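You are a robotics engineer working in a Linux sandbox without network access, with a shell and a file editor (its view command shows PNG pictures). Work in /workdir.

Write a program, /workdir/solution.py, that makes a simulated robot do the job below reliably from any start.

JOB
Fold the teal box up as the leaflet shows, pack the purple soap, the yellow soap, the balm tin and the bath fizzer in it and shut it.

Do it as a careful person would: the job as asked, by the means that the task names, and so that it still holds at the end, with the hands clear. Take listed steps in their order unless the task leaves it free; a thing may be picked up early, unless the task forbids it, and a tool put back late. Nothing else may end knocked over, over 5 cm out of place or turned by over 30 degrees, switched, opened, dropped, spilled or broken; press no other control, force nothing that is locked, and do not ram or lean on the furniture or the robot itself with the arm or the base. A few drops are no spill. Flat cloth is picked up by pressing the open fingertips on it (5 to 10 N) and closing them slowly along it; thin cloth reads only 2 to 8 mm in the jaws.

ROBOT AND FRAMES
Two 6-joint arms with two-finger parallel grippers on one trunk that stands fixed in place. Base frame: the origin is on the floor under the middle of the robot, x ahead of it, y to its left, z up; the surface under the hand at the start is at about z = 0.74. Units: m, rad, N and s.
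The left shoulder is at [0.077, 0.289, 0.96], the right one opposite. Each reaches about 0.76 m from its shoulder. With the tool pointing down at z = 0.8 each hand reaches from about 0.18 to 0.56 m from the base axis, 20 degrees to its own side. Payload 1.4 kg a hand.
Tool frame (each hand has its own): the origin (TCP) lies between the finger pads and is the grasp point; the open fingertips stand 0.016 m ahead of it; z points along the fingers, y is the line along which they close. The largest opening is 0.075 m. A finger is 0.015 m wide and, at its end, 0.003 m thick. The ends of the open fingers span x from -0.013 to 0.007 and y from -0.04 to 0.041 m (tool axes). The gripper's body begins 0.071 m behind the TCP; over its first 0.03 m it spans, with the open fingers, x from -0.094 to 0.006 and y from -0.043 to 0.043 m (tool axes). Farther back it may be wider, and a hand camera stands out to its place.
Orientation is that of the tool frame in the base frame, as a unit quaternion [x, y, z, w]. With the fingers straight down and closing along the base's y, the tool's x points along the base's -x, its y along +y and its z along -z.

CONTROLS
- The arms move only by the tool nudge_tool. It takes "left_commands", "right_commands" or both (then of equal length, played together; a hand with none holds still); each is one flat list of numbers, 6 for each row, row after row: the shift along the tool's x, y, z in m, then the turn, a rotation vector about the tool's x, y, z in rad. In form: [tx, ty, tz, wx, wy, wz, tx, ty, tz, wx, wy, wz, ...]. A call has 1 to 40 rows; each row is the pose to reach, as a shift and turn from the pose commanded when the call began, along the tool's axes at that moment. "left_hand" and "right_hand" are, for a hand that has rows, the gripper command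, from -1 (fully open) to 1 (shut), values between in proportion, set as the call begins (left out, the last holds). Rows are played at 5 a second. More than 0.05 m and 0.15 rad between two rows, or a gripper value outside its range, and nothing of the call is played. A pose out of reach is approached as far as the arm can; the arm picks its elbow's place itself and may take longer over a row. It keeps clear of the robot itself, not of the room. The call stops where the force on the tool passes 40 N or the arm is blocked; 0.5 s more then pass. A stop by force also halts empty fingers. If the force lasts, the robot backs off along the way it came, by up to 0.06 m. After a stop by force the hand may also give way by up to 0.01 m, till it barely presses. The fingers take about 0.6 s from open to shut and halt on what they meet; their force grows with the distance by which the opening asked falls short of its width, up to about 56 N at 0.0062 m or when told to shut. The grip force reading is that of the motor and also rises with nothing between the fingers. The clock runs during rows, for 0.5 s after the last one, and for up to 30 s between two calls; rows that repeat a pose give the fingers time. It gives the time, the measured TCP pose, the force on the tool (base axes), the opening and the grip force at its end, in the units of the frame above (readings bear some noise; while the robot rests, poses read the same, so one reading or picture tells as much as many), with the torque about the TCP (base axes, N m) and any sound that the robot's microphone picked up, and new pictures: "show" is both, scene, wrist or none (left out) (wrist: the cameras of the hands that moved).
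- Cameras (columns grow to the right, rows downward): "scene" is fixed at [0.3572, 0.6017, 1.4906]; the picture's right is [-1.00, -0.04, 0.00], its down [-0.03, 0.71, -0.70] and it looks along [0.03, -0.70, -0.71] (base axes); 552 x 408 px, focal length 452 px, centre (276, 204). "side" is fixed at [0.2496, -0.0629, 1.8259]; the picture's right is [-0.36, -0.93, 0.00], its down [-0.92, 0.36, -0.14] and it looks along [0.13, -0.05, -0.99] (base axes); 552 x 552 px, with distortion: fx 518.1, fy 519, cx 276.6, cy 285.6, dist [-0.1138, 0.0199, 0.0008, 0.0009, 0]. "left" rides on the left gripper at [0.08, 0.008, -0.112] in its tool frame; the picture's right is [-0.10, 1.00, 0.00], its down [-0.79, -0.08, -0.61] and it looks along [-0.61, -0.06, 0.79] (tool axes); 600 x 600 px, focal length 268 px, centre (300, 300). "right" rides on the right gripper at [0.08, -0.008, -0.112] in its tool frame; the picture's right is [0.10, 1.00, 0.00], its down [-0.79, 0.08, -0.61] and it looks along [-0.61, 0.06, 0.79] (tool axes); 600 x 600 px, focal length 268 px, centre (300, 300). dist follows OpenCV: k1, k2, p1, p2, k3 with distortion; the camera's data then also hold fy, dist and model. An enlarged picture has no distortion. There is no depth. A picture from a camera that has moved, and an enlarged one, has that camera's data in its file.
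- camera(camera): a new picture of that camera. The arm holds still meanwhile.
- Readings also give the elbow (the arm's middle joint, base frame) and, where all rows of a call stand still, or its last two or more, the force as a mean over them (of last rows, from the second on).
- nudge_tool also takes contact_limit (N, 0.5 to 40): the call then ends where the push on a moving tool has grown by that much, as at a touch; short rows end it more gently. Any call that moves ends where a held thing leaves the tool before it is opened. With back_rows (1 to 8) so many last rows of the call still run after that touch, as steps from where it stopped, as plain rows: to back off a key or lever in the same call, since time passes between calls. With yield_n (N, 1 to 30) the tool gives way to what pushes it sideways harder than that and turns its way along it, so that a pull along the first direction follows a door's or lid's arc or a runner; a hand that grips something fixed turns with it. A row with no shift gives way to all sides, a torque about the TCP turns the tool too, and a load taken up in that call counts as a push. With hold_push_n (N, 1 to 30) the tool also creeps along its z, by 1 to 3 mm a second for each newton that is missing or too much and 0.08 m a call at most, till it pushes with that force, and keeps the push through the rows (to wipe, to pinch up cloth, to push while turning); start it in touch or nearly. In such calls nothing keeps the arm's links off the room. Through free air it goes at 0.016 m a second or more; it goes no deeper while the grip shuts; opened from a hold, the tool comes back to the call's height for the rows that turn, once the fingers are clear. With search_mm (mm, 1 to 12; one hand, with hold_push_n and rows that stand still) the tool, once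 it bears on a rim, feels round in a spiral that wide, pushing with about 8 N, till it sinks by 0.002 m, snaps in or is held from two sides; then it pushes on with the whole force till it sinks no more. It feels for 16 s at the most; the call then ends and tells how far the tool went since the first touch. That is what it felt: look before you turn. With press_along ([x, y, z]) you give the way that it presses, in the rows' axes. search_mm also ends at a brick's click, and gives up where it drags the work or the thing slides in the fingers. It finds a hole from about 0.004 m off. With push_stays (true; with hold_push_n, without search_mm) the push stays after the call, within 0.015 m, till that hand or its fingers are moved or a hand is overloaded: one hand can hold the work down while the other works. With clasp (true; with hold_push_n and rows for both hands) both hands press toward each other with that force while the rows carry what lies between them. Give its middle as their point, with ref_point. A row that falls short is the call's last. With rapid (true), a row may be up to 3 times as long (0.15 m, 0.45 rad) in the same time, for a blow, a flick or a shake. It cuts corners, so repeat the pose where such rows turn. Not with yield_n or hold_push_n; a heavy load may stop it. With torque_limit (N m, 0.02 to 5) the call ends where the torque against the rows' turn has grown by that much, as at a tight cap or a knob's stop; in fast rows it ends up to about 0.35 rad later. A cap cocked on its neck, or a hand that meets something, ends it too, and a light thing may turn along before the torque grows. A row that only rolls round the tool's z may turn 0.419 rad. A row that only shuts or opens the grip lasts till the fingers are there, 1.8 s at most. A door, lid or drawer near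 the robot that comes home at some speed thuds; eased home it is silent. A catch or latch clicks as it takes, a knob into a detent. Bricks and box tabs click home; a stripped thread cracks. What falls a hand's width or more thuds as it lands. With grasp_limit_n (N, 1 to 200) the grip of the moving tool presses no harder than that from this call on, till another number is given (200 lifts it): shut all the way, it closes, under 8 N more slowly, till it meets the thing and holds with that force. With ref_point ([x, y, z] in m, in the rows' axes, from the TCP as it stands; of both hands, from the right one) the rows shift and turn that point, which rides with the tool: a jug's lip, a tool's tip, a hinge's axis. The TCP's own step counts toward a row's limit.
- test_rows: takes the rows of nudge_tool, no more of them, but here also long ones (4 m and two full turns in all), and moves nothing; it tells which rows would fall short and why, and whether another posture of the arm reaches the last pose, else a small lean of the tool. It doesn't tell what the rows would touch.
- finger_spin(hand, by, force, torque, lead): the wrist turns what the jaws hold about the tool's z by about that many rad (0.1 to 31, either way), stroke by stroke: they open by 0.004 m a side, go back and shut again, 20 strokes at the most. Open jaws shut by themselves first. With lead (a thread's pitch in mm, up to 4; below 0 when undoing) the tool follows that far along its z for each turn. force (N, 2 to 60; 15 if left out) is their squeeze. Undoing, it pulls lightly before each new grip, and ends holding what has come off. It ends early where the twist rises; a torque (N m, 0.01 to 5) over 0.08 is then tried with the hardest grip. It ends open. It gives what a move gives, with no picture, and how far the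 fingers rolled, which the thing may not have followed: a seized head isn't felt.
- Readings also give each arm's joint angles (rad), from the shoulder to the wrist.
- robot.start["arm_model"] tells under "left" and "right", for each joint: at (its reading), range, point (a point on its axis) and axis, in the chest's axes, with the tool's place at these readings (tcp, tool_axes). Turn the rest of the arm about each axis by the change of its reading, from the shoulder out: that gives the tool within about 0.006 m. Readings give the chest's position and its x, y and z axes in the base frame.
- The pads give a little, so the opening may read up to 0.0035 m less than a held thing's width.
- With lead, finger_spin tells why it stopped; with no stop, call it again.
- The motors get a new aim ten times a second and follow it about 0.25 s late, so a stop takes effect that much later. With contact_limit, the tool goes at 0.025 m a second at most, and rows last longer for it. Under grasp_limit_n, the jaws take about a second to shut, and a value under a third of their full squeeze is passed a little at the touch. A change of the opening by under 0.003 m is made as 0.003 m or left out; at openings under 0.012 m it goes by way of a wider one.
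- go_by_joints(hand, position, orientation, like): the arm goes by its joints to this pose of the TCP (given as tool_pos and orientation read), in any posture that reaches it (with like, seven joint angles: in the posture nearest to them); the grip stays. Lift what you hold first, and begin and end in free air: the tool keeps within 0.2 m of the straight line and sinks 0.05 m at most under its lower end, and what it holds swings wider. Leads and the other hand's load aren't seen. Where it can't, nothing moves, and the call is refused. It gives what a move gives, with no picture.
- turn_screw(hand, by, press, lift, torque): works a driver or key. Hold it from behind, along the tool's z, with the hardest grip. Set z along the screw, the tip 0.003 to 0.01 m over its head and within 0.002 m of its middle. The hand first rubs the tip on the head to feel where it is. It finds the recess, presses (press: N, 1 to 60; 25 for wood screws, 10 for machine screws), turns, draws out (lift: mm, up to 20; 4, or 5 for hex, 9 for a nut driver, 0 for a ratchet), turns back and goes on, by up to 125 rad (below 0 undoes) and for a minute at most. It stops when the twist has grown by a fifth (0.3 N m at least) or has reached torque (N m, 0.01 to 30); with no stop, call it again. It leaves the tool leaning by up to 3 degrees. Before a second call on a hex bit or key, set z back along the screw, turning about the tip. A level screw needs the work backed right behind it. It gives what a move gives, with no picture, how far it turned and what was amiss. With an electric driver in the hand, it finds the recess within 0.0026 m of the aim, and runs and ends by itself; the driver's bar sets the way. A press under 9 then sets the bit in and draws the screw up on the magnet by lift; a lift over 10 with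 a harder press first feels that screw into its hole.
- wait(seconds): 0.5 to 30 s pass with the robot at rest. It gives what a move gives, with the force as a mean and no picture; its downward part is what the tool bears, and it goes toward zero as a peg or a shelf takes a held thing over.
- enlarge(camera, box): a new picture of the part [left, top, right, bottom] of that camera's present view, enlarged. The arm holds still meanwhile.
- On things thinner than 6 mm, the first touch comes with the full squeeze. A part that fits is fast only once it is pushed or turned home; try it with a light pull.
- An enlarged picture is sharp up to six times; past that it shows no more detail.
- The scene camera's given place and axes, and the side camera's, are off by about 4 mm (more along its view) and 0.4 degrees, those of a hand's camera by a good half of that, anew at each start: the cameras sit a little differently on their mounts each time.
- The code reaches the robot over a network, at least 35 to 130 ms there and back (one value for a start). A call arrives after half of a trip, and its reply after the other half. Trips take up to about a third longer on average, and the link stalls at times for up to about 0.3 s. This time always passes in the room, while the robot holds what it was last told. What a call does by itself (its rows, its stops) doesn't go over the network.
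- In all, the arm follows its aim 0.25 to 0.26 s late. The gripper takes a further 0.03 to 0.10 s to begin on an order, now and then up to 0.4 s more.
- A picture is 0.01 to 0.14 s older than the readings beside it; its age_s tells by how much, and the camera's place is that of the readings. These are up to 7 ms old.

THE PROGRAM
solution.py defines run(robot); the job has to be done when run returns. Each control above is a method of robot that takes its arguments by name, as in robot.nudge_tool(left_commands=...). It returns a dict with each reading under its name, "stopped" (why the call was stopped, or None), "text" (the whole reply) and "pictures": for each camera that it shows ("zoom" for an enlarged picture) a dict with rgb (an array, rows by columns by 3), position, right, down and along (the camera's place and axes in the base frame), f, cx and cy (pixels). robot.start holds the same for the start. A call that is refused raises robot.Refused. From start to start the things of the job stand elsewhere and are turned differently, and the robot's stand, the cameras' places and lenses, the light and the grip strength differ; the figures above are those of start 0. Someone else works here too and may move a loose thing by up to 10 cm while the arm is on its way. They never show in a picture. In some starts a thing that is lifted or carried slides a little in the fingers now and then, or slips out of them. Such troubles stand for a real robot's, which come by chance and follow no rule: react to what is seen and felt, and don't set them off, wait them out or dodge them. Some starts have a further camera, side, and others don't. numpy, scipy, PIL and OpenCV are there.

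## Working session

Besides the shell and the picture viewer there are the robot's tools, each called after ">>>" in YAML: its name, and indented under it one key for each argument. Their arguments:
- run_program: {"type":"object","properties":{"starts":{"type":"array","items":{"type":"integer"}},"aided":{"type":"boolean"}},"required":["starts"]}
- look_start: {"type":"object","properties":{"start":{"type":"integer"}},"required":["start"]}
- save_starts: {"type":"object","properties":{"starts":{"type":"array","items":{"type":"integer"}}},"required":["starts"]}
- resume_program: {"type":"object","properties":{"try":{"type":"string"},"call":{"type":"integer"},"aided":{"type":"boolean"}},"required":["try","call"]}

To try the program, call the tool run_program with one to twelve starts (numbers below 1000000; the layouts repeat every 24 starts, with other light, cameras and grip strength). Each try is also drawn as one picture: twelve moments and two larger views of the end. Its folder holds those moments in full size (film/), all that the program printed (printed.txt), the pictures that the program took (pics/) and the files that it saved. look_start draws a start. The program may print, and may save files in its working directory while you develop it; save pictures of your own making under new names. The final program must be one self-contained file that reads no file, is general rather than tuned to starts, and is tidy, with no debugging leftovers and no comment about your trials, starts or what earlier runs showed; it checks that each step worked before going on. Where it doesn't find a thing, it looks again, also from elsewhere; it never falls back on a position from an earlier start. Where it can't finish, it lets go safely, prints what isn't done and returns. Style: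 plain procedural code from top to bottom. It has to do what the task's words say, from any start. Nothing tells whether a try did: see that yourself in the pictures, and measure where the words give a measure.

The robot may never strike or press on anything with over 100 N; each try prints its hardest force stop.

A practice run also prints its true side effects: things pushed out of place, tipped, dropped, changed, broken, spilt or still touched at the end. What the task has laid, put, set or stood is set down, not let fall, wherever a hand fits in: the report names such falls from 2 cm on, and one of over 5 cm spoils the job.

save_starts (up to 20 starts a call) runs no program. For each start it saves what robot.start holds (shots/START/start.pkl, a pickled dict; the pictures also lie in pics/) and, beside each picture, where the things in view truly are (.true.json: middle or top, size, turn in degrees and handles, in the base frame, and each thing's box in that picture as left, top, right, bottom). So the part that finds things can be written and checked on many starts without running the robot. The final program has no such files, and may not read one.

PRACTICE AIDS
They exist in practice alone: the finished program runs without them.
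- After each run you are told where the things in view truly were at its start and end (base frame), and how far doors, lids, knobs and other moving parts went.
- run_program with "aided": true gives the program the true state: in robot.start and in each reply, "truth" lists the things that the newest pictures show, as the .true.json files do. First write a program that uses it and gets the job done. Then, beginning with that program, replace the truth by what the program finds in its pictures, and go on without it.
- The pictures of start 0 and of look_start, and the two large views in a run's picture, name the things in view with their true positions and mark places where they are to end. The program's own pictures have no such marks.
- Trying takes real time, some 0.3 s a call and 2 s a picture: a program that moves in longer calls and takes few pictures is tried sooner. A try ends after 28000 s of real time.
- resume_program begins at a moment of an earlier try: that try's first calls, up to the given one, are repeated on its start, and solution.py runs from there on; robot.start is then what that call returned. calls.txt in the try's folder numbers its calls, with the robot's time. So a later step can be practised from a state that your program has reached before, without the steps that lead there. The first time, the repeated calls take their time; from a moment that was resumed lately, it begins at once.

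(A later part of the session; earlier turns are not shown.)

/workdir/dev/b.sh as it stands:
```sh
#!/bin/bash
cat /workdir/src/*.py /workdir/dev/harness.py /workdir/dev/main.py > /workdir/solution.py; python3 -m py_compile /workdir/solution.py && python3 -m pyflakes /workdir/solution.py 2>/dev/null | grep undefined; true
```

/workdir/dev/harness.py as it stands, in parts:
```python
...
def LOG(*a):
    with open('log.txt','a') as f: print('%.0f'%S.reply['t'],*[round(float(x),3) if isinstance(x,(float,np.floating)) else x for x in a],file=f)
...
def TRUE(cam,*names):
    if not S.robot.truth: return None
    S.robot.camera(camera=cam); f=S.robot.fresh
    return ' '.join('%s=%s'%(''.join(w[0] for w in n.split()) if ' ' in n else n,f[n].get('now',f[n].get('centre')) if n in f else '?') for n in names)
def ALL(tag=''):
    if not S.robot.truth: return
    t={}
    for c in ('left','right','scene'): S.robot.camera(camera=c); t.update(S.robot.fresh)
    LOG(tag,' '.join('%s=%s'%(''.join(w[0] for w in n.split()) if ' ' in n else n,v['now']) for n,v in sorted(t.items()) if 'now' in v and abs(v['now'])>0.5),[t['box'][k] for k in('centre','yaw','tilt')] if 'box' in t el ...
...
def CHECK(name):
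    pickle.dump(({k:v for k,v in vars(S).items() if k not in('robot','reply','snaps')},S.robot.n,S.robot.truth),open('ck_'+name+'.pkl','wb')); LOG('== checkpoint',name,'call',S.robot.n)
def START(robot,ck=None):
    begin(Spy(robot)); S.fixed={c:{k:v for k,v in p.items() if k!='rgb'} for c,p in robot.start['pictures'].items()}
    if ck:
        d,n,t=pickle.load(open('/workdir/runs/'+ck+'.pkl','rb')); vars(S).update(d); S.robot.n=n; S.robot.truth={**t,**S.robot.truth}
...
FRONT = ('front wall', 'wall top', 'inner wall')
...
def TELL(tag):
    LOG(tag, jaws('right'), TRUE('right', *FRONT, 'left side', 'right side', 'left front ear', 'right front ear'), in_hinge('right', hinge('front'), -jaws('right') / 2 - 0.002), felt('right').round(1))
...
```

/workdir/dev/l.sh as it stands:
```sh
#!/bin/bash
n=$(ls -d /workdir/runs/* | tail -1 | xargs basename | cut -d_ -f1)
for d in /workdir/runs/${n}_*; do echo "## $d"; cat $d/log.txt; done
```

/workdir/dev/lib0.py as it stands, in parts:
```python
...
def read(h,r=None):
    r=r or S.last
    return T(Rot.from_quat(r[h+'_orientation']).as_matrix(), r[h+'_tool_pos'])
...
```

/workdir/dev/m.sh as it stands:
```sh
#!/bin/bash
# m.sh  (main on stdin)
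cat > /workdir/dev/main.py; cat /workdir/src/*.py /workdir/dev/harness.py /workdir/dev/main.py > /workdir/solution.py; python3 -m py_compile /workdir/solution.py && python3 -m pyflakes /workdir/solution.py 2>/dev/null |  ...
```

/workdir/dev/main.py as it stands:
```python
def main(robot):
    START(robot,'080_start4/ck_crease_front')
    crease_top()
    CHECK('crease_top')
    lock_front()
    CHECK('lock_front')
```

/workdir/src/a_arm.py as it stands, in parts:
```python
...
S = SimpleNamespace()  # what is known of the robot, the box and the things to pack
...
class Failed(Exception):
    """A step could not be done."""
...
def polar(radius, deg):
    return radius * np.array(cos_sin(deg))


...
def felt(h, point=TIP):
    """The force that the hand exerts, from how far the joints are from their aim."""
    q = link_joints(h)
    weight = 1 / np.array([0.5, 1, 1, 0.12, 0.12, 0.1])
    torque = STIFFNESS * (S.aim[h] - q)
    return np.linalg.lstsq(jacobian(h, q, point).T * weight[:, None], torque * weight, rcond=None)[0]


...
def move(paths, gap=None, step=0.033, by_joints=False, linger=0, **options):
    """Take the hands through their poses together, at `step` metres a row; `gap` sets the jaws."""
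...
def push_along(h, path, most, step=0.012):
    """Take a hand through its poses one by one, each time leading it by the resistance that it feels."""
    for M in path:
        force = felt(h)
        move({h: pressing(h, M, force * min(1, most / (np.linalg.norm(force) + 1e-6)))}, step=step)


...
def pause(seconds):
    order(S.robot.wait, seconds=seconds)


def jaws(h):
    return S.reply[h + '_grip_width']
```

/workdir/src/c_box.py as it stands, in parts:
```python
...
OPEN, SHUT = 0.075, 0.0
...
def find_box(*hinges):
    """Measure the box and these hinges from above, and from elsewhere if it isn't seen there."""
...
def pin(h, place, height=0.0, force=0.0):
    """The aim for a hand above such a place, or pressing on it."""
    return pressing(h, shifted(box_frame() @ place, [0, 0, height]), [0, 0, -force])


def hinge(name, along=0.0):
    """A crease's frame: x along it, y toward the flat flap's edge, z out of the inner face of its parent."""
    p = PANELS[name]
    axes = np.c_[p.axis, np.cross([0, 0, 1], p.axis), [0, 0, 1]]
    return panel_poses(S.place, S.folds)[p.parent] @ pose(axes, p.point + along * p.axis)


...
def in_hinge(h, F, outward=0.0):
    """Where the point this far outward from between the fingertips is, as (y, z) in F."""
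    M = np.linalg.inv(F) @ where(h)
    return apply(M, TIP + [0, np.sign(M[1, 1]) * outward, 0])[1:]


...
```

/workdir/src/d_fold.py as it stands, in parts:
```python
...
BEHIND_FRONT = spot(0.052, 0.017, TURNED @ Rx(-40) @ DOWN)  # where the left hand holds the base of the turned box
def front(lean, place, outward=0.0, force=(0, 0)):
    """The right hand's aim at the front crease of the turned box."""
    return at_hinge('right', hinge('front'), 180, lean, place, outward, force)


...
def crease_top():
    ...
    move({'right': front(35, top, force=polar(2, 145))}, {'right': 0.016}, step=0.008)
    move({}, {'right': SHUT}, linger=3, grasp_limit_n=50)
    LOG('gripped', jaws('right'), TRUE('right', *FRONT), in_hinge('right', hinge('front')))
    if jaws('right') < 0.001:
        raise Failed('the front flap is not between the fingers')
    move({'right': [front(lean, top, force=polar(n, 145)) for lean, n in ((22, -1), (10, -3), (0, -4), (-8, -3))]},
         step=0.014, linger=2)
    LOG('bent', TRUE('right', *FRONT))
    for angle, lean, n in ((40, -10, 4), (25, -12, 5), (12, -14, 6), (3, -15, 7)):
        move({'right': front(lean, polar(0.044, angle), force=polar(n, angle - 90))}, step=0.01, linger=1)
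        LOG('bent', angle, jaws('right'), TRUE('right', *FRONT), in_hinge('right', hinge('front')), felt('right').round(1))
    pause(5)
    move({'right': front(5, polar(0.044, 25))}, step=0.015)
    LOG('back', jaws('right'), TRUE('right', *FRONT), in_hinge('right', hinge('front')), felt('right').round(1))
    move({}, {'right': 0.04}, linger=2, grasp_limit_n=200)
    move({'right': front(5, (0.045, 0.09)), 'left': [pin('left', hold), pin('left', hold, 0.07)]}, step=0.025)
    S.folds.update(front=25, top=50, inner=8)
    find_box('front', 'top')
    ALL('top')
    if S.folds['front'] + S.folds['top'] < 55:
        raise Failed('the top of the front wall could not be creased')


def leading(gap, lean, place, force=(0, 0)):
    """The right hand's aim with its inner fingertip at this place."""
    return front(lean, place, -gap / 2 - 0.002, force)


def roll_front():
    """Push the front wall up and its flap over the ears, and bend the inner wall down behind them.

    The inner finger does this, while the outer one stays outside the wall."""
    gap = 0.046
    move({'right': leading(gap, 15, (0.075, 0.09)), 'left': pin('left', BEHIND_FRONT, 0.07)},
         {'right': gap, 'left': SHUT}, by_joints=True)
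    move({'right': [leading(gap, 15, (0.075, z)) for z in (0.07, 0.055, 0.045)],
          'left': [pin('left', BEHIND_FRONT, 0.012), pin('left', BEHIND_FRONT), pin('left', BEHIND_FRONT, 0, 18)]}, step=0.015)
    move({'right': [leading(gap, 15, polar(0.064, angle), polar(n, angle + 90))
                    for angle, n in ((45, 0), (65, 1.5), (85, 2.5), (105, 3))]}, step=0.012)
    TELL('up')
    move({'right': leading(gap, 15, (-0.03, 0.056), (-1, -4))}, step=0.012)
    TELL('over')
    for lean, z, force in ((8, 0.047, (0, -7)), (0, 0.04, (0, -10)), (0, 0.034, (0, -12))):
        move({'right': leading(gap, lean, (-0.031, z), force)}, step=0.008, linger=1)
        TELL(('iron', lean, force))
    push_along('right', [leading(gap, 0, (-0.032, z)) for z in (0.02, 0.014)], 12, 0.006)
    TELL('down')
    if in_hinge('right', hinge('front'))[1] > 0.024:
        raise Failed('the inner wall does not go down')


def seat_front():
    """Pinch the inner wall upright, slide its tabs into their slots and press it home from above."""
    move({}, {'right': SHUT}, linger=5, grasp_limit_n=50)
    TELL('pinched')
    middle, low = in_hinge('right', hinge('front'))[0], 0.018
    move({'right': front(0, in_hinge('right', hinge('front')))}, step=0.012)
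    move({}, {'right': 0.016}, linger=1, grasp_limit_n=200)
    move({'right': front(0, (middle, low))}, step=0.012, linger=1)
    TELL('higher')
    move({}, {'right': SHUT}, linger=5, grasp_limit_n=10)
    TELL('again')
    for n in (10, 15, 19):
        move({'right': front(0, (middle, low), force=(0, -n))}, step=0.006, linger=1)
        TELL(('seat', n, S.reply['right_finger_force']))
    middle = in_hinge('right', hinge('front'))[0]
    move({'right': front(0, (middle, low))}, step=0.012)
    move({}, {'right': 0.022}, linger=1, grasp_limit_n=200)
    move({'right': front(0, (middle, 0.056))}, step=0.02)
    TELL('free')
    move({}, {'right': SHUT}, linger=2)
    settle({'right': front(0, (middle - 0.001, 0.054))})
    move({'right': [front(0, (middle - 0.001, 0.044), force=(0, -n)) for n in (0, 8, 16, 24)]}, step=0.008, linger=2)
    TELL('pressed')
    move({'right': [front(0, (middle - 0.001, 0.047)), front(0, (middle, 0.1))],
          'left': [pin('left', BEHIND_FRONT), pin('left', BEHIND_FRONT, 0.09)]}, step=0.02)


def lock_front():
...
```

```bash
cd /workdir && dev/l.sh | cut -c1-170
```

```text
## /workdir/runs/084_start4
407 found [ 0.3749 -0.0565  1.5913] {'front': 10, 'top': 6}
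418 gripped 0.002 fw=50.3 wt=3.2 iw=1.4 [0.0256 0.0359]
424 bent fw=43.7 wt=43.1 iw=11.5
425 bent 40 0.002 fw=28.5 wt=59.7 iw=11.5 [0.0371 0.0259] [ 0.  -2.3 -1.3]
426 bent 25 0.002 fw=14.3 wt=75.4 iw=11.5 [0.0415 0.0158] [ 0.1 -2.2 -2.4]
428 bent 12 0.002 fw=-0.0 wt=92.1 iw=11.3 [0.0417 0.0054] [ 0.2 -1.5 -4. ]
429 bent 3 0.002 fw=-0.0 wt=93.3 iw=11.0 [0.041 0.005] [ 0.3 -1.3 -8.2]
437 back 0.002 fw=16.6 wt=63.4 iw=4.7 [0.0401 0.0165] [ 0.1 -0.3  1.1]
443 found [ 0.3741 -0.057   1.592 ] {'front': 17, 'top': 46}
443 top fw=16.1 iw=0.8 lbe=81.8 lfe=84.1 ls=79.2 rfe=88.8 wt=54.0 [[0.372, -0.062, 0.742], 0.0, 0]
443 == checkpoint crease_top call 292
445 found [ 0.3746 -0.057   1.5922] {'front': 17, 'top': 45, 'inner': 9}
454 up 0.046 fw=23.6 wt=83.3 iw=4.7 ls=79.2 rs=79.7 lfe=84.1 rfe=88.8 [-0.022   0.0647] [ 0.2  1.8 -0.9]
455 over 0.046 fw=16.7 wt=94.4 iw=6.7 ls=79.2 rs=79.7 lfe=84.1 rfe=88.8 [-0.0215  0.0496] [-0.   2.1 -2.6]
458 ('iron', 8, (0, -7)) 0.046 fw=8.0 wt=84.8 iw=5.4 ls=79.2 rs=79.7 lfe=84.1 rfe=88.8 [-0.0105  0.031 ] [-0.5  2.5 -1.7]
460 ('iron', 0, (0, -10)) 0.046 fw=11.3 wt=80.4 iw=4.2 ls=79.2 rs=79.7 lfe=84.1 rfe=88.8 [-0.0092  0.0197] [-0.6  2.3 -2. ]
461 ('iron', 0, (0, -12)) 0.046 fw=9.7 wt=79.4 iw=3.7 ls=79.2 rs=79.7 lfe=84.1 rfe=88.8 [-0.0069  0.0088] [-0.9  2.1 -1.3]
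464 down 0.047 fw=21.2 wt=74.0 iw=1.7 ls=79.2 rs=79.7 lfe=84.1 rfe=88.8 [-0.0136  0.0164] [ 0.5  9.7 -5. ]
467 pinched 0.002 fw=20.4 wt=80.4 iw=-2.7 ls=79.2 rs=79.7 lfe=84.1 rfe=88.8 [0.0219 0.0192] [ 0.2 12.  -5.9]
472 higher 0.016 fw=18.4 wt=62.5 iw=0.7 ls=79.2 rs=79.7 lfe=84.1 rfe=88.8 [0.019  0.0177] [ 0.6  0.6 -0.2]
474 again 0.003 fw=19.4 wt=67.9 iw=3.7 ls=79.2 rs=79.7 lfe=84.1 rfe=88.8 [0.0261 0.0173] [0.4 0.7 0.1]
476 ('seat', 10, 12.5) 0.003 fw=1.0 wt=85.9 iw=4.1 ls=79.2 rs=79.7 lfe=84.1 rfe=88.8 [0.0287 0.0037] [-0.2  0.4 -2.7]
477 ('seat', 15, 12.8) 0.003 fw=-0.0 wt=87.0 iw=4.1 ls=79.2 rs=79.7 lfe=84.1 rfe=88.8 [0.0287 0.0027] [-0.5  0.1 -7. ]
478 ('seat', 19, 12.5) 0.003 fw=-0.1 wt=87.0 iw=4.1 ls=79.2 rs=79.7 lfe=84.1 rfe=88.8 [0.0291 0.0024] [ -0.7  -0.1 -10.8]
482 free 0.022 fw=19.0 wt=57.5 iw=1.4 ls=79.2 rs=79.7 lfe=84.1 rfe=88.8 [0.0185 0.0558] [ 0.3 -0.3 -0.3]
489 pressed 0.002 fw=-0.1 wt=83.5 iw=6.4 ls=79.2 rs=79.7 lfe=84.1 rfe=88.8 [0.0313 0.0401] [ -0.8  -0.6 -21.7]
492 Traceback (most recent call last):
  File "solution.py", line 1525, in run
    try: main(robot)
         ~~~~^^^^^^^
  File "solution.py", line 1559, in main
    lock_front()
    ~~~~~~~~~~^^
  File "solution.py", line 1135, in lock_front
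    raise Failed('the tabs did not click home')
<run_path>.Failed: the tabs did not click home
```

```bash
cd /workdir && cat > /tmp/a.py <<'EOF'
p='/workdir/src/d_fold.py'; s=open(p).read()
a=s.index("    for angle, lean, n in ((40, -10, 4)"); b=s.index("    find_box('front', 'top')\n    ALL('top')")
s=s[:a]+'''    move({'right': [front(lean, polar(0.044, angle), force=polar(n, angle - 90))
                    for angle, lean, n in ((42, -10, 2), (26, -12, 3), (12, -14, 4), (5, -15, 6))]}, step=0.01)
    pause(5)
    LOG('bent', jaws('right'), TRUE('right', *FRONT), in_hinge('right', hinge('front')), felt('right').round(1))
    move({'right': [front(lean, polar(0.044, angle), force=polar(n, angle + 90))
                    for angle, lean, n in ((20, -8, 0), (40, -10, 1), (60, -13, 3))]}, step=0.012)
    pause(3)
    LOG('raised', jaws('right'), TRUE('right', *FRONT), in_hinge('right', hinge('front')), felt('right').round(1))
    move({'right': front(4, polar(0.044, 35))}, step=0.015)
    move({}, {'right': 0.04}, linger=2, grasp_limit_n=200)
    move({'right': front(4, (0.04, 0.1)), 'left': [pin('left', hold), pin('left', hold, 0.07)]}, step=0.025)
    S.folds.update(front=32, top=50, inner=2)
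'''+s[b:]
s=s.replace("polar(0.064, angle), polar(n, angle + 90))","polar(0.057, angle), polar(n, angle + 90))").replace("((45, 0), (65, 1.5), (85, 2.5), (105, 3))","((45, 0), (65, 1), (85, 2), (105, 3))")
s=s.replace("leading(gap, 15, (-0.03, 0.056), (-1, -4))","leading(gap, 15, (-0.028, 0.052), (-1.5, -4))")
s=s.replace("for z in (0.07, 0.055, 0.045)]","for z in (0.07, 0.05, 0.04)]")
open(p,'w').write(s)
EOF
python3 /tmp/a.py; dev/b.sh
```

```text
(no output)
```

>>> resume_program:
  try: "080_start4"
  call: 261
  aided: true

```text
start 4: the program ran to its end; ended at 466 s after 45 calls; force stops 0; side effects: gift box is still touched; gift box inner is still touched; picture: runs/085_start4/film.png
truly, at the start (base frame, m): teal box middle [0.456, -0.064, 0.741], turned -102.0 degrees; purple soap middle [0.367, 0.288, 0.751], turned 32.0 degrees; teal box inside top [0.458, -0.064, 0.743], turned -102.0 degrees; yellow soap middle [0.516, -0.263, 0.751], turned -139.0 degrees; balm tin middle [0.615, 0.089, 0.75], turned 100.0 degrees; bath fizzer middle [0.488, -0.423, 0.752], turned 87.0 degrees; teal box inner wall middle [0.312, -0.032, 0.741], turned to 0.0 degrees (shut 90.0, open 0.0); teal box left front ear middle [0.383, 0.068, 0.741], turned to -0.0 degrees (shut 90.0, open 0.0); teal box wall top middle [0.336, -0.037, 0.741], turned to -0.0 degrees (shut 90.0, open 0.0); teal box front wall middle [0.36, -0.042, 0.741], turned to -0.0 degrees (shut 90.0, open 0.0); teal box left side middle [0.481, 0.047, 0.741], turned to 0.0 degrees (shut 90.0, open 0.0); teal box right front ear middle [0.334, -0.152, 0.741], turned to -0.0 degrees (shut 90.0, open 0.0); teal box right side middle [0.432, -0.174, 0.741], turned to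 0.0 degrees (shut 90.0, open 0.0); teal box left back ear middle [0.576, 0.026, 0.741], turned to 0.0 degrees (shut 90.0, open 0.0); teal box back wall middle [0.552, -0.085, 0.741], turned to -0.0 degrees (shut 90.0, open 0.0); teal box right back ear middle [0.527, -0.195, 0.741], turned to 0.0 degrees (shut 90.0, open 0.0)
truly, at the end (base frame, m): teal box middle [0.372, -0.062, 0.741], turned 0.0 degrees; purple soap middle [0.302, 0.43, 0.751], turned -1.0 degrees; teal box inside top [0.372, -0.06, 0.743], turned 0.0 degrees; yellow soap middle [0.374, -0.378, 0.751], turned 178.0 degrees; balm tin middle [0.398, 0.43, 0.75], turned 145.0 degrees; bath fizzer middle [0.27, -0.372, 0.752], turned 155.0 degrees; teal box inner wall middle [0.371, -0.118, 0.783], turned to 12.5 degrees (shut 90.0, open 0.0); teal box wall top middle [0.371, -0.142, 0.784], turned to 93.5 degrees (shut 90.0, open 0.0); teal box front wall middle [0.371, -0.142, 0.763], turned to 79.7 degrees (shut 90.0, open 0.0); teal box back wall middle [0.372, 0.037, 0.741], turned to 0.0 degrees (shut 90.0, open 0.0); teal box left back ear middle [0.306, 0.015, 0.762], turned to 81.8 degrees (shut 90.0, open 0.0); teal box right front ear middle [0.437, -0.124, 0.762], turned to 114.8 degrees (shut 90.0, open 0.0); teal box left front ear middle [0.305, -0.123, 0.762], turned to 114.6 degrees (shut 90.0, open 0.0); teal box right back ear middle [0.438, 0.013, 0.762], turned to 86.5 degrees (shut 90.0, open 0.0); teal box left side middle [0.281, -0.061, 0.763], turned to 92.3 degrees (shut 90.0, open 0.0); teal box right side middle [0.462, -0.062, 0.763], turned to 92.3 degrees (shut 90.0, open 0.0)
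truly, parts that move: teal box inner wall turns from 90 (shut) to 0 (open) degrees: 0 at the start, 0 to 12.5 on the way, 12.5 at the end; teal box left front ear turns from 90 (shut) to 0 (open) degrees: -0 at the start, -0 to 114.7 on the way, 114.6 at the end; teal box wall top turns from 90 (shut) to 0 (open) degrees: -0 at the start, -0 to 95.4 on the way, 93.5 at the end; teal box front wall turns from 90 (shut) to 0 (open) degrees: -0 at the start, -0 to 79.7 on the way, 79.7 at the end; teal box left side turns from 90 (shut) to 0 (open) degrees: 0 at the start, 0 to 92.3 on the way, 92.3 at the end; teal box right front ear turns from 90 (shut) to 0 (open) degrees: -0 at the start, -0 to 114.9 on the way, 114.8 at the end; teal box right side turns from 90 (shut) to 0 (open) degrees: 0 at the start, 0 to 92.3 on the way, 92.3 at the end; teal box left back ear turns from 90 (shut) to 0 (open) degrees: 0 at the start, 0 to 81.8 on the way, 81.8 at the end
```

```bash
cd /workdir && dev/l.sh | cut -c1-170
```

```text
## /workdir/runs/085_start4
407 found [ 0.3748 -0.0564  1.5912] {'front': 10, 'top': 6}
418 gripped 0.002 fw=51.2 wt=2.8 iw=1.1 [0.0255 0.0365]
424 bent fw=43.3 wt=44.5 iw=10.5
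431 bent 0.002 fw=-0.0 wt=94.5 iw=9.5 [0.0409 0.005 ] [ 0.2 -1.5 -6. ]
437 raised 0.002 fw=48.7 wt=53.4 iw=1.6 [0.0241 0.0377] [0.1 3.  1.8]
446 found [ 0.3745 -0.0571  1.5929] {'front': 22, 'top': 53}
446 top fw=21.4 iw=1.5 lbe=81.8 lfe=84.1 ls=79.2 rfe=88.8 wt=54.0 [[0.372, -0.062, 0.742], 0.0, 0]
446 == checkpoint crease_top call 288
448 found [ 0.3754 -0.0571  1.5941] {'front': 21, 'top': 47, 'inner': 9}
457 up 0.046 fw=59.7 wt=87.6 iw=5.9 ls=79.2 rs=79.7 lfe=86.2 rfe=88.8 [-0.0197  0.0583] [ 0.2  1.9 -1.4]
458 over 0.046 fw=69.9 wt=87.6 iw=6.6 ls=80.6 rs=80.8 lfe=100.5 rfe=99.8 [-0.0299  0.054 ] [-0.1  0.7 -4.7]
460 ('iron', 8, (0, -7)) 0.046 fw=77.8 wt=88.7 iw=7.9 ls=84.8 rs=84.9 lfe=112.1 rfe=111.4 [-0.0366  0.0478] [-0.1 -2.  -6.9]
462 ('iron', 0, (0, -10)) 0.046 fw=79.0 wt=95.4 iw=9.5 ls=91.7 rs=91.7 lfe=114.1 rfe=114.3 [-0.0376  0.0412] [  0.2  -2.5 -10.4]
464 ('iron', 0, (0, -12)) 0.046 fw=79.5 wt=94.4 iw=11.3 ls=92.3 rs=92.3 lfe=114.7 rfe=114.9 [-0.0372  0.0398] [  0.2  -2.5 -14.6]
466 down 0.046 fw=79.7 wt=93.5 iw=12.5 ls=92.3 rs=92.3 lfe=114.6 rfe=114.8 [-0.0377  0.0388] [  0.6  -2.2 -23.6]
466 Traceback (most recent call last):
  File "solution.py", line 1528, in run
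    try: main(robot)
         ~~~~^^^^^^^
  File "solution.py", line 1562, in main
    lock_front()
    ~~~~~~~~~~^^
  File "solution.py", line 1134, in lock_front
    roll_front()
    ~~~~~~~~~~^^
  File "solution.py", line 1101, in roll_front
    raise Failed('the inner wall does not go down')
<run_path>.Failed: the inner wall does not go down
```

```bash
cd /workdir && cat > /tmp/a.py <<'EOF'
p='/workdir/src/d_fold.py'; s=open(p).read()
a=s.index("def roll_front"); b=s.index("def seat_front")
s=s[:a]+'''def roll_front():
    """Push the front wall up and its flap over the ears, and bend the inner wall down behind them.

    The inner finger does this, while the outer one stays outside the wall."""
    gap = 0.05
    move({'right': leading(gap, 10, (0.075, 0.09)), 'left': pin('left', BEHIND_FRONT, 0.07)},
         {'right': gap, 'left': SHUT}, by_joints=True)
    move({'right': [leading(gap, 10, (0.07, z)) for z in (0.06, 0.035, 0.022)],
          'left': [pin('left', BEHIND_FRONT, 0.012), pin('left', BEHIND_FRONT), pin('left', BEHIND_FRONT, 0, 18)]}, step=0.015)
    move({'right': [leading(gap, 10, polar(0.048, angle), polar(n, angle + 90))
                    for angle, n in ((28, 0), (45, 2), (62, 3.5), (80, 4.5))]}, step=0.012)
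    TELL('up')
    for place in ((-0.004, 0.05), (-0.012, 0.054), (-0.02, 0.055), (-0.028, 0.054)):
        push_along('right', [leading(gap, 10, place)], 6, 0.008)
        TELL('over')
    for lean, z, force in ((5, 0.047, (0, -7)), (0, 0.04, (0, -10)), (0, 0.034, (0, -12))):
        move({'right': leading(gap, lean, (-0.029, z), force)}, step=0.008, linger=1)
        TELL(('iron', lean, force))
    push_along('right', [leading(gap, 0, (-0.032, z)) for z in (0.02, 0.014)], 12, 0.006)
    TELL('down')
    if in_hinge('right', hinge('front'))[1] > 0.024:
        raise Failed('the inner wall does not go down')


'''+s[b:]
open(p,'w').write(s)
EOF
python3 /tmp/a.py; dev/m.sh <<'EOF'
def main(robot):
    START(robot,'085_start4/ck_crease_top')
    lock_front()
    CHECK('lock_front')
EOF
```

```text
(no output)
```

>>> resume_program:
  try: "085_start4"
  call: 288
  aided: true

```text
start 4: the program ran to its end; ended at 468 s after 24 calls; force stops 0; side effects: gift box is still touched; gift box inner is still touched; picture: runs/086_start4/film.png
truly, at the start (base frame, m): teal box middle [0.456, -0.064, 0.741], turned -102.0 degrees; purple soap middle [0.367, 0.288, 0.751], turned 32.0 degrees; teal box inside top [0.458, -0.064, 0.743], turned -102.0 degrees; yellow soap middle [0.516, -0.263, 0.751], turned -139.0 degrees; balm tin middle [0.615, 0.089, 0.75], turned 100.0 degrees; bath fizzer middle [0.488, -0.423, 0.752], turned 87.0 degrees; teal box inner wall middle [0.312, -0.032, 0.741], turned to 0.0 degrees (shut 90.0, open 0.0); teal box left front ear middle [0.383, 0.068, 0.741], turned to -0.0 degrees (shut 90.0, open 0.0); teal box wall top middle [0.336, -0.037, 0.741], turned to -0.0 degrees (shut 90.0, open 0.0);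 teal box front wall middle [0.36, -0.042, 0.741], turned to -0.0 degrees (shut 90.0, open 0.0); teal box left side middle [0.481, 0.047, 0.741], turned to 0.0 degrees (shut 90.0, open 0.0); teal box right front ear middle [0.334, -0.152, 0.741], turned to -0.0 degrees (shut 90.0, open 0.0); teal box right side middle [0.432, -0.174, 0.741], turned to 0.0 degrees (shut 90.0, open 0.0); teal box left back ear middle [0.576, 0.026, 0.741], turned to 0.0 degrees (shut 90.0, open 0.0); teal box back wall middle [0.552, -0.085, 0.741], turned to -0.0 degrees (shut 90.0, open 0.0); teal box right back ear middle [0.527, -0.195, 0.741], turned to 0.0 degrees (shut 90.0, open 0.0)
truly, at the end (base frame, m): teal box middle [0.372, -0.062, 0.741], turned 0.0 degrees; purple soap middle [0.302, 0.43, 0.751], turned -1.0 degrees; teal box inside top [0.372, -0.06, 0.743], turned 0.0 degrees; yellow soap middle [0.374, -0.378, 0.751], turned 178.0 degrees; balm tin middle [0.398, 0.43, 0.75], turned 145.0 degrees; bath fizzer middle [0.27, -0.372, 0.752], turned 155.0 degrees; teal box wall top middle [0.371, -0.134, 0.784], turned to 89.5 degrees (shut 90.0, open 0.0); teal box front wall middle [0.371, -0.138, 0.763], turned to 91.4 degrees (shut 90.0, open 0.0); teal box inner wall middle [0.372, -0.11, 0.78], turned to 11.1 degrees (shut 90.0, open 0.0); teal box back wall middle [0.372, 0.036, 0.741], turned to 0.0 degrees (shut 90.0, open 0.0); teal box left back ear middle [0.306, 0.015, 0.762], turned to 81.8 degrees (shut 90.0, open 0.0); teal box right front ear middle [0.436, -0.127, 0.762], turned to 107.1 degrees (shut 90.0, open 0.0); teal box left front ear middle [0.307, -0.127, 0.762], turned to 107.0 degrees (shut 90.0, open 0.0); teal box right back ear middle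 [0.439, 0.013, 0.762], turned to 86.5 degrees (shut 90.0, open 0.0); teal box left side middle [0.281, -0.061, 0.763], turned to 91.8 degrees (shut 90.0, open 0.0); teal box right side middle [0.463, -0.062, 0.763], turned to 91.8 degrees (shut 90.0, open 0.0)
truly, parts that move: teal box inner wall turns from 90 (shut) to 0 (open) degrees: 0 at the start, 0 to 11.1 on the way, 11.1 at the end; teal box left front ear turns from 90 (shut) to 0 (open) degrees: -0 at the start, -0 to 108.3 on the way, 107 at the end; teal box wall top turns from 90 (shut) to 0 (open) degrees: -0 at the start, -0 to 94.5 on the way, 89.5 at the end; teal box front wall turns from 90 (shut) to 0 (open) degrees: -0 at the start, -0 to 92.3 on the way, 91.4 at the end; teal box left side turns from 90 (shut) to 0 (open) degrees: 0 at the start, 0 to 91.8 on the way, 91.8 at the end; teal box right front ear turns from 90 (shut) to 0 (open) degrees: -0 at the start, -0 to 108.1 on the way, 107.1 at the end; teal box right side turns from 90 (shut) to 0 (open) degrees: 0 at the start, 0 to 91.8 on the way, 91.8 at the end; teal box left back ear turns from 90 (shut) to 0 (open) degrees: 0 at the start, 0 to 81.8 on the way, 81.8 at the end
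```

```bash
cd /workdir && dev/l.sh | cut -c1-170
```

```text
## /workdir/runs/086_start4
448 found [ 0.3759 -0.0572  1.5949] {'front': 21, 'top': 47, 'inner': 10}
456 up 0.05 fw=75.2 wt=60.5 iw=1.7 ls=78.9 rs=79.7 lfe=85.8 rfe=88.8 [0.0025 0.0481] [-0.1  3.1  1.3]
457 over 0.05 fw=81.8 wt=60.6 iw=1.7 ls=78.9 rs=79.7 lfe=90.8 rfe=90.0 [-0.0091  0.0529] [0.  2.2 0.5]
458 over 0.05 fw=81.5 wt=61.1 iw=1.7 ls=79.0 rs=79.7 lfe=90.5 rfe=89.7 [-0.0141  0.0566] [ 0.1  2.  -0.6]
459 over 0.05 fw=85.9 wt=61.1 iw=1.9 ls=79.3 rs=80.0 lfe=96.7 rfe=95.8 [-0.0194  0.0562] [-0.   2.3 -1.1]
460 over 0.05 fw=92.3 wt=61.2 iw=2.3 ls=80.7 rs=81.2 lfe=105.6 rfe=104.7 [-0.0271  0.0546] [-0.2  2.5 -1.4]
462 ('iron', 5, (0, -7)) 0.05 fw=91.4 wt=75.3 iw=6.2 ls=85.1 rs=85.2 lfe=108.3 rfe=107.6 [-0.0276  0.0472] [-0.2 -0.7 -7.7]
464 ('iron', 0, (0, -10)) 0.05 fw=91.4 wt=87.2 iw=8.2 ls=90.4 rs=90.4 lfe=108.1 rfe=108.1 [-0.0282  0.0416] [ -0.3  -1.3 -11. ]
465 ('iron', 0, (0, -12)) 0.05 fw=91.4 wt=90.1 iw=9.0 ls=91.8 rs=91.8 lfe=107.8 rfe=107.9 [-0.0275  0.0399] [ -0.2  -1.4 -15.2]
468 down 0.05 fw=91.4 wt=89.5 iw=11.0 ls=91.8 rs=91.8 lfe=107.1 rfe=107.1 [-0.028   0.0387] [ -0.    0.7 -24.1]
468 Traceback (most recent call last):
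  File "solution.py", line 1529, in run
    try: main(robot)
         ~~~~^^^^^^^
  File "solution.py", line 1561, in main
    lock_front()
    ~~~~~~~~~~^^
  File "solution.py", line 1135, in lock_front
    roll_front()
    ~~~~~~~~~~^^
  File "solution.py", line 1102, in roll_front
    raise Failed('the inner wall does not go down')
<run_path>.Failed: the inner wall does not go down
```

```bash
cd /workdir && cat > /tmp/a.py <<'EOF'
p='/workdir/src/d_fold.py'; s=open(p).read()
s=s.replace("((5, 0.047, (0, -7)), (0, 0.04, (0, -10)), (0, 0.034, (0, -12)))","((5, 0.047, (0, -7)), (0, 0.041, (0, -10)), (0, 0.042, (-1, -4)), (0, 0.042, (-1, -2.5)), (0, 0.043, (-1, -1.5)), (0, 0.044, (-1, -0.5)), (0, 0.04, (0, -8)), (0, 0.036, (0, -13)))")
open(p,'w').write(s)
EOF
python3 /tmp/a.py; dev/b.sh
```

```text
(no output)
```

>>> resume_program:
  try: "085_start4"
  call: 288
  aided: true

```text
start 4: the program ran to its end; ended at 499 s after 59 calls; force stops 0; side effects: none; picture: runs/087_start4/film.png
truly, at the start (base frame, m): teal box middle [0.456, -0.064, 0.741], turned -102.0 degrees; purple soap middle [0.367, 0.288, 0.751], turned 32.0 degrees; teal box inside top [0.458, -0.064, 0.743], turned -102.0 degrees; yellow soap middle [0.516, -0.263, 0.751], turned -139.0 degrees; balm tin middle [0.615, 0.089, 0.75], turned 100.0 degrees; bath fizzer middle [0.488, -0.423, 0.752], turned 87.0 degrees; teal box inner wall middle [0.312, -0.032, 0.741], turned to 0.0 degrees (shut 90.0, open 0.0); teal box left front ear middle [0.383, 0.068, 0.741], turned to -0.0 degrees (shut 90.0, open 0.0); teal box wall top middle [0.336, -0.037, 0.741], turned to -0.0 degrees (shut 90.0, open 0.0); teal box front wall middle [0.36, -0.042, 0.741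], turned to -0.0 degrees (shut 90.0, open 0.0); teal box left side middle [0.481, 0.047, 0.741], turned to 0.0 degrees (shut 90.0, open 0.0); teal box right front ear middle [0.334, -0.152, 0.741], turned to -0.0 degrees (shut 90.0, open 0.0); teal box right side middle [0.432, -0.174, 0.741], turned to 0.0 degrees (shut 90.0, open 0.0); teal box left back ear middle [0.576, 0.026, 0.741], turned to 0.0 degrees (shut 90.0, open 0.0); teal box back wall middle [0.552, -0.085, 0.741], turned to -0.0 degrees (shut 90.0, open 0.0); teal box right back ear middle [0.527, -0.195, 0.741], turned to 0.0 degrees (shut 90.0, open 0.0)
truly, at the end (base frame, m): teal box middle [0.372, -0.062, 0.742], turned 0.0 degrees; purple soap middle [0.302, 0.43, 0.751], turned -1.0 degrees; teal box inside top [0.372, -0.06, 0.743], turned 0.0 degrees; yellow soap middle [0.374, -0.378, 0.751], turned 178.0 degrees; balm tin middle [0.398, 0.43, 0.75], turned 145.0 degrees; bath fizzer middle [0.27, -0.372, 0.752], turned 155.0 degrees; teal box wall top middle [0.371, -0.136, 0.785], turned to 90.7 degrees (shut 90.0, open 0.0); teal box front wall middle [0.371, -0.139, 0.763], turned to 89.3 degrees (shut 90.0, open 0.0); teal box inner wall middle [0.371, -0.132, 0.763], turned to 88.4 degrees (shut 90.0, open 0.0); teal box left side middle [0.28, -0.061, 0.763], turned to 89.2 degrees (shut 90.0, open 0.0); teal box left lid wing middle [0.27, 0.133, 0.742], turned to 0.3 degrees (shut 90.0, open 0.0); teal box lid middle [0.373, 0.129, 0.741], turned to -0.0 degrees (shut 90.0, open 0.0); teal box left back ear middle [0.305, 0.015, 0.763], turned to 81.8 degrees (shut 90.0, open 0.0); teal box right front ear middle [0.436, -0.136, 0.763], turned to 89.5 degrees (shut 90.0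, open 0.0); teal box lid flap middle [0.373, 0.218, 0.742], turned to 0.3 degrees (shut 90.0, open 0.0); teal box back wall middle [0.372, 0.036, 0.742], turned to 0.0 degrees (shut 90.0, open 0.0)
truly, parts that move: teal box inner wall turns from 90 (shut) to 0 (open) degrees: 0 at the start, 0 to 108.6 on the way, 88.4 at the end; teal box left front ear turns from 90 (shut) to 0 (open) degrees: -0 at the start, -0 to 108.8 on the way, 89.5 at the end; teal box wall top turns from 90 (shut) to 0 (open) degrees: -0 at the start, -0 to 98.7 on the way, 90.7 at the end; teal box front wall turns from 90 (shut) to 0 (open) degrees: -0 at the start, -0 to 92.3 on the way, 89.3 at the end; teal box left side turns from 90 (shut) to 0 (open) degrees: 0 at the start, 0 to 90.6 on the way, 89.2 at the end; teal box right front ear turns from 90 (shut) to 0 (open) degrees: -0 at the start, -0 to 108.8 on the way, 89.5 at the end; teal box right side turns from 90 (shut) to 0 (open) degrees: 0 at the start, 0 to 91.8 on the way, 89.2 at the end; teal box left back ear turns from 90 (shut) to 0 (open) degrees: 0 at the start, 0 to 81.8 on the way, 81.8 at the end
```

```bash
cd /workdir && dev/l.sh | cut -c1-170 | grep -v "^  "
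```

```text
## /workdir/runs/087_start4
448 found [ 0.3747 -0.0569  1.5932] {'front': 21, 'top': 48, 'inner': 8}
456 up 0.05 fw=75.0 wt=60.5 iw=1.8 ls=78.9 rs=79.7 lfe=85.7 rfe=88.8 [0.0017 0.049 ] [-0.1  2.9  1. ]
457 over 0.05 fw=78.5 wt=61.8 iw=1.8 ls=78.8 rs=79.7 lfe=86.9 rfe=88.8 [-0.0098  0.0557] [ 0.1  2.3 -0.8]
458 over 0.05 fw=80.8 wt=62.9 iw=1.8 ls=78.9 rs=79.7 lfe=90.5 rfe=89.6 [-0.0125  0.0551] [ 0.2  2.3 -1.5]
459 over 0.05 fw=87.0 wt=62.9 iw=1.8 ls=79.5 rs=80.2 lfe=99.0 rfe=98.1 [-0.0197  0.0545] [ 0.1  2.3 -1.5]
460 over 0.05 fw=92.3 wt=63.0 iw=2.2 ls=81.0 rs=81.5 lfe=106.3 rfe=105.5 [-0.0266  0.0537] [ 0.2  2.7 -1.8]
463 ('iron', 5, (0, -7)) 0.05 fw=91.5 wt=74.4 iw=6.0 ls=84.7 rs=84.8 lfe=108.8 rfe=108.2 [-0.0268  0.0476] [-0.2 -0.4 -8. ]
464 ('iron', 0, (0, -10)) 0.05 fw=91.4 wt=87.8 iw=7.0 ls=90.5 rs=90.5 lfe=108.7 rfe=108.8 [-0.0275  0.0417] [ -0.1  -1.1 -11. ]
466 ('iron', 0, (-1, -4)) 0.05 fw=90.9 wt=87.8 iw=6.0 ls=90.6 rs=89.4 lfe=98.4 rfe=100.1 [-0.0279  0.0424] [ 0.   0.7 -4.7]
467 ('iron', 0, (-1, -2.5)) 0.05 fw=90.9 wt=86.5 iw=5.7 ls=90.5 rs=89.0 lfe=97.6 rfe=99.7 [-0.028   0.0433] [ 0.1  1.  -3.6]
468 ('iron', 0, (-1, -1.5)) 0.05 fw=90.9 wt=84.1 iw=5.5 ls=90.3 rs=88.2 lfe=96.5 rfe=99.1 [-0.0281  0.0443] [ 0.1  1.1 -2.6]
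469 ('iron', 0, (-1, -0.5)) 0.05 fw=90.6 wt=78.3 iw=4.7 ls=88.1 rs=87.0 lfe=93.0 rfe=98.4 [-0.031   0.0477] [ 0.1  0.9 -2.2]
471 ('iron', 0, (0, -8)) 0.05 fw=90.3 wt=97.4 iw=12.0 ls=90.3 rs=91.6 lfe=91.7 rfe=95.7 [-0.0296  0.0357] [-0.4 -1.4 -5.7]
472 ('iron', 0, (0, -13)) 0.05 fw=90.5 wt=98.7 iw=39.2 ls=90.3 rs=91.8 lfe=90.8 rfe=93.3 [-0.0279  0.0247] [-0.5 -2.1 -7.8]
474 down 0.05 fw=90.6 wt=98.3 iw=52.5 ls=90.3 rs=91.7 lfe=90.0 rfe=92.3 [-0.0292  0.0105] [-0.8 -2.9 -2.9]
476 pinched 0.009 fw=89.8 wt=71.6 iw=108.6 ls=88.2 rs=88.2 lfe=89.6 rfe=89.6 [-0.0109  0.0106] [-0.6 -3.4 -3.2]
479 higher 0.015 fw=89.5 wt=76.9 iw=101.9 ls=88.4 rs=88.4 lfe=89.5 rfe=89.5 [-0.0178  0.0175] [-0.1 -0.9  0.5]
482 again 0.009 fw=89.6 wt=77.9 iw=102.5 ls=88.5 rs=88.5 lfe=89.6 rfe=89.6 [-0.0121  0.0172] [-0.1 -0.2  0.5]
483 ('seat', 10, 10.8) 0.009 fw=89.6 wt=79.4 iw=101.0 ls=88.5 rs=88.5 lfe=89.6 rfe=89.6 [-0.0118  0.0167] [-0.3 -0.4 -9. ]
483 !! heard: click, click
485 ('seat', 15, 10.9) 0.009 fw=89.6 wt=80.6 iw=99.9 ls=88.6 rs=88.6 lfe=89.6 rfe=89.6 [-0.0115  0.016 ] [ -0.5  -0.6 -13.6]
486 ('seat', 19, 12.4) 0.009 fw=89.5 wt=81.0 iw=99.5 ls=88.6 rs=88.6 lfe=89.6 rfe=89.6 [-0.0112  0.0113] [ -0.7  -0.9 -15.3]
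490 free 0.022 fw=89.4 wt=80.5 iw=98.4 ls=88.6 rs=88.6 lfe=89.5 rfe=89.5 [-0.0186  0.0551] [ 0.3 -0.1  0.3]
494 pressed 0.0 fw=89.6 wt=90.6 iw=88.5 ls=89.1 rs=89.1 lfe=89.6 rfe=89.6 [-0.0081  0.0427] [ -0.6  -1.1 -22.9]
499 found [ 0.3724 -0.0567  1.5875] {'front': 88}
499 == checkpoint lock_front call 347
```

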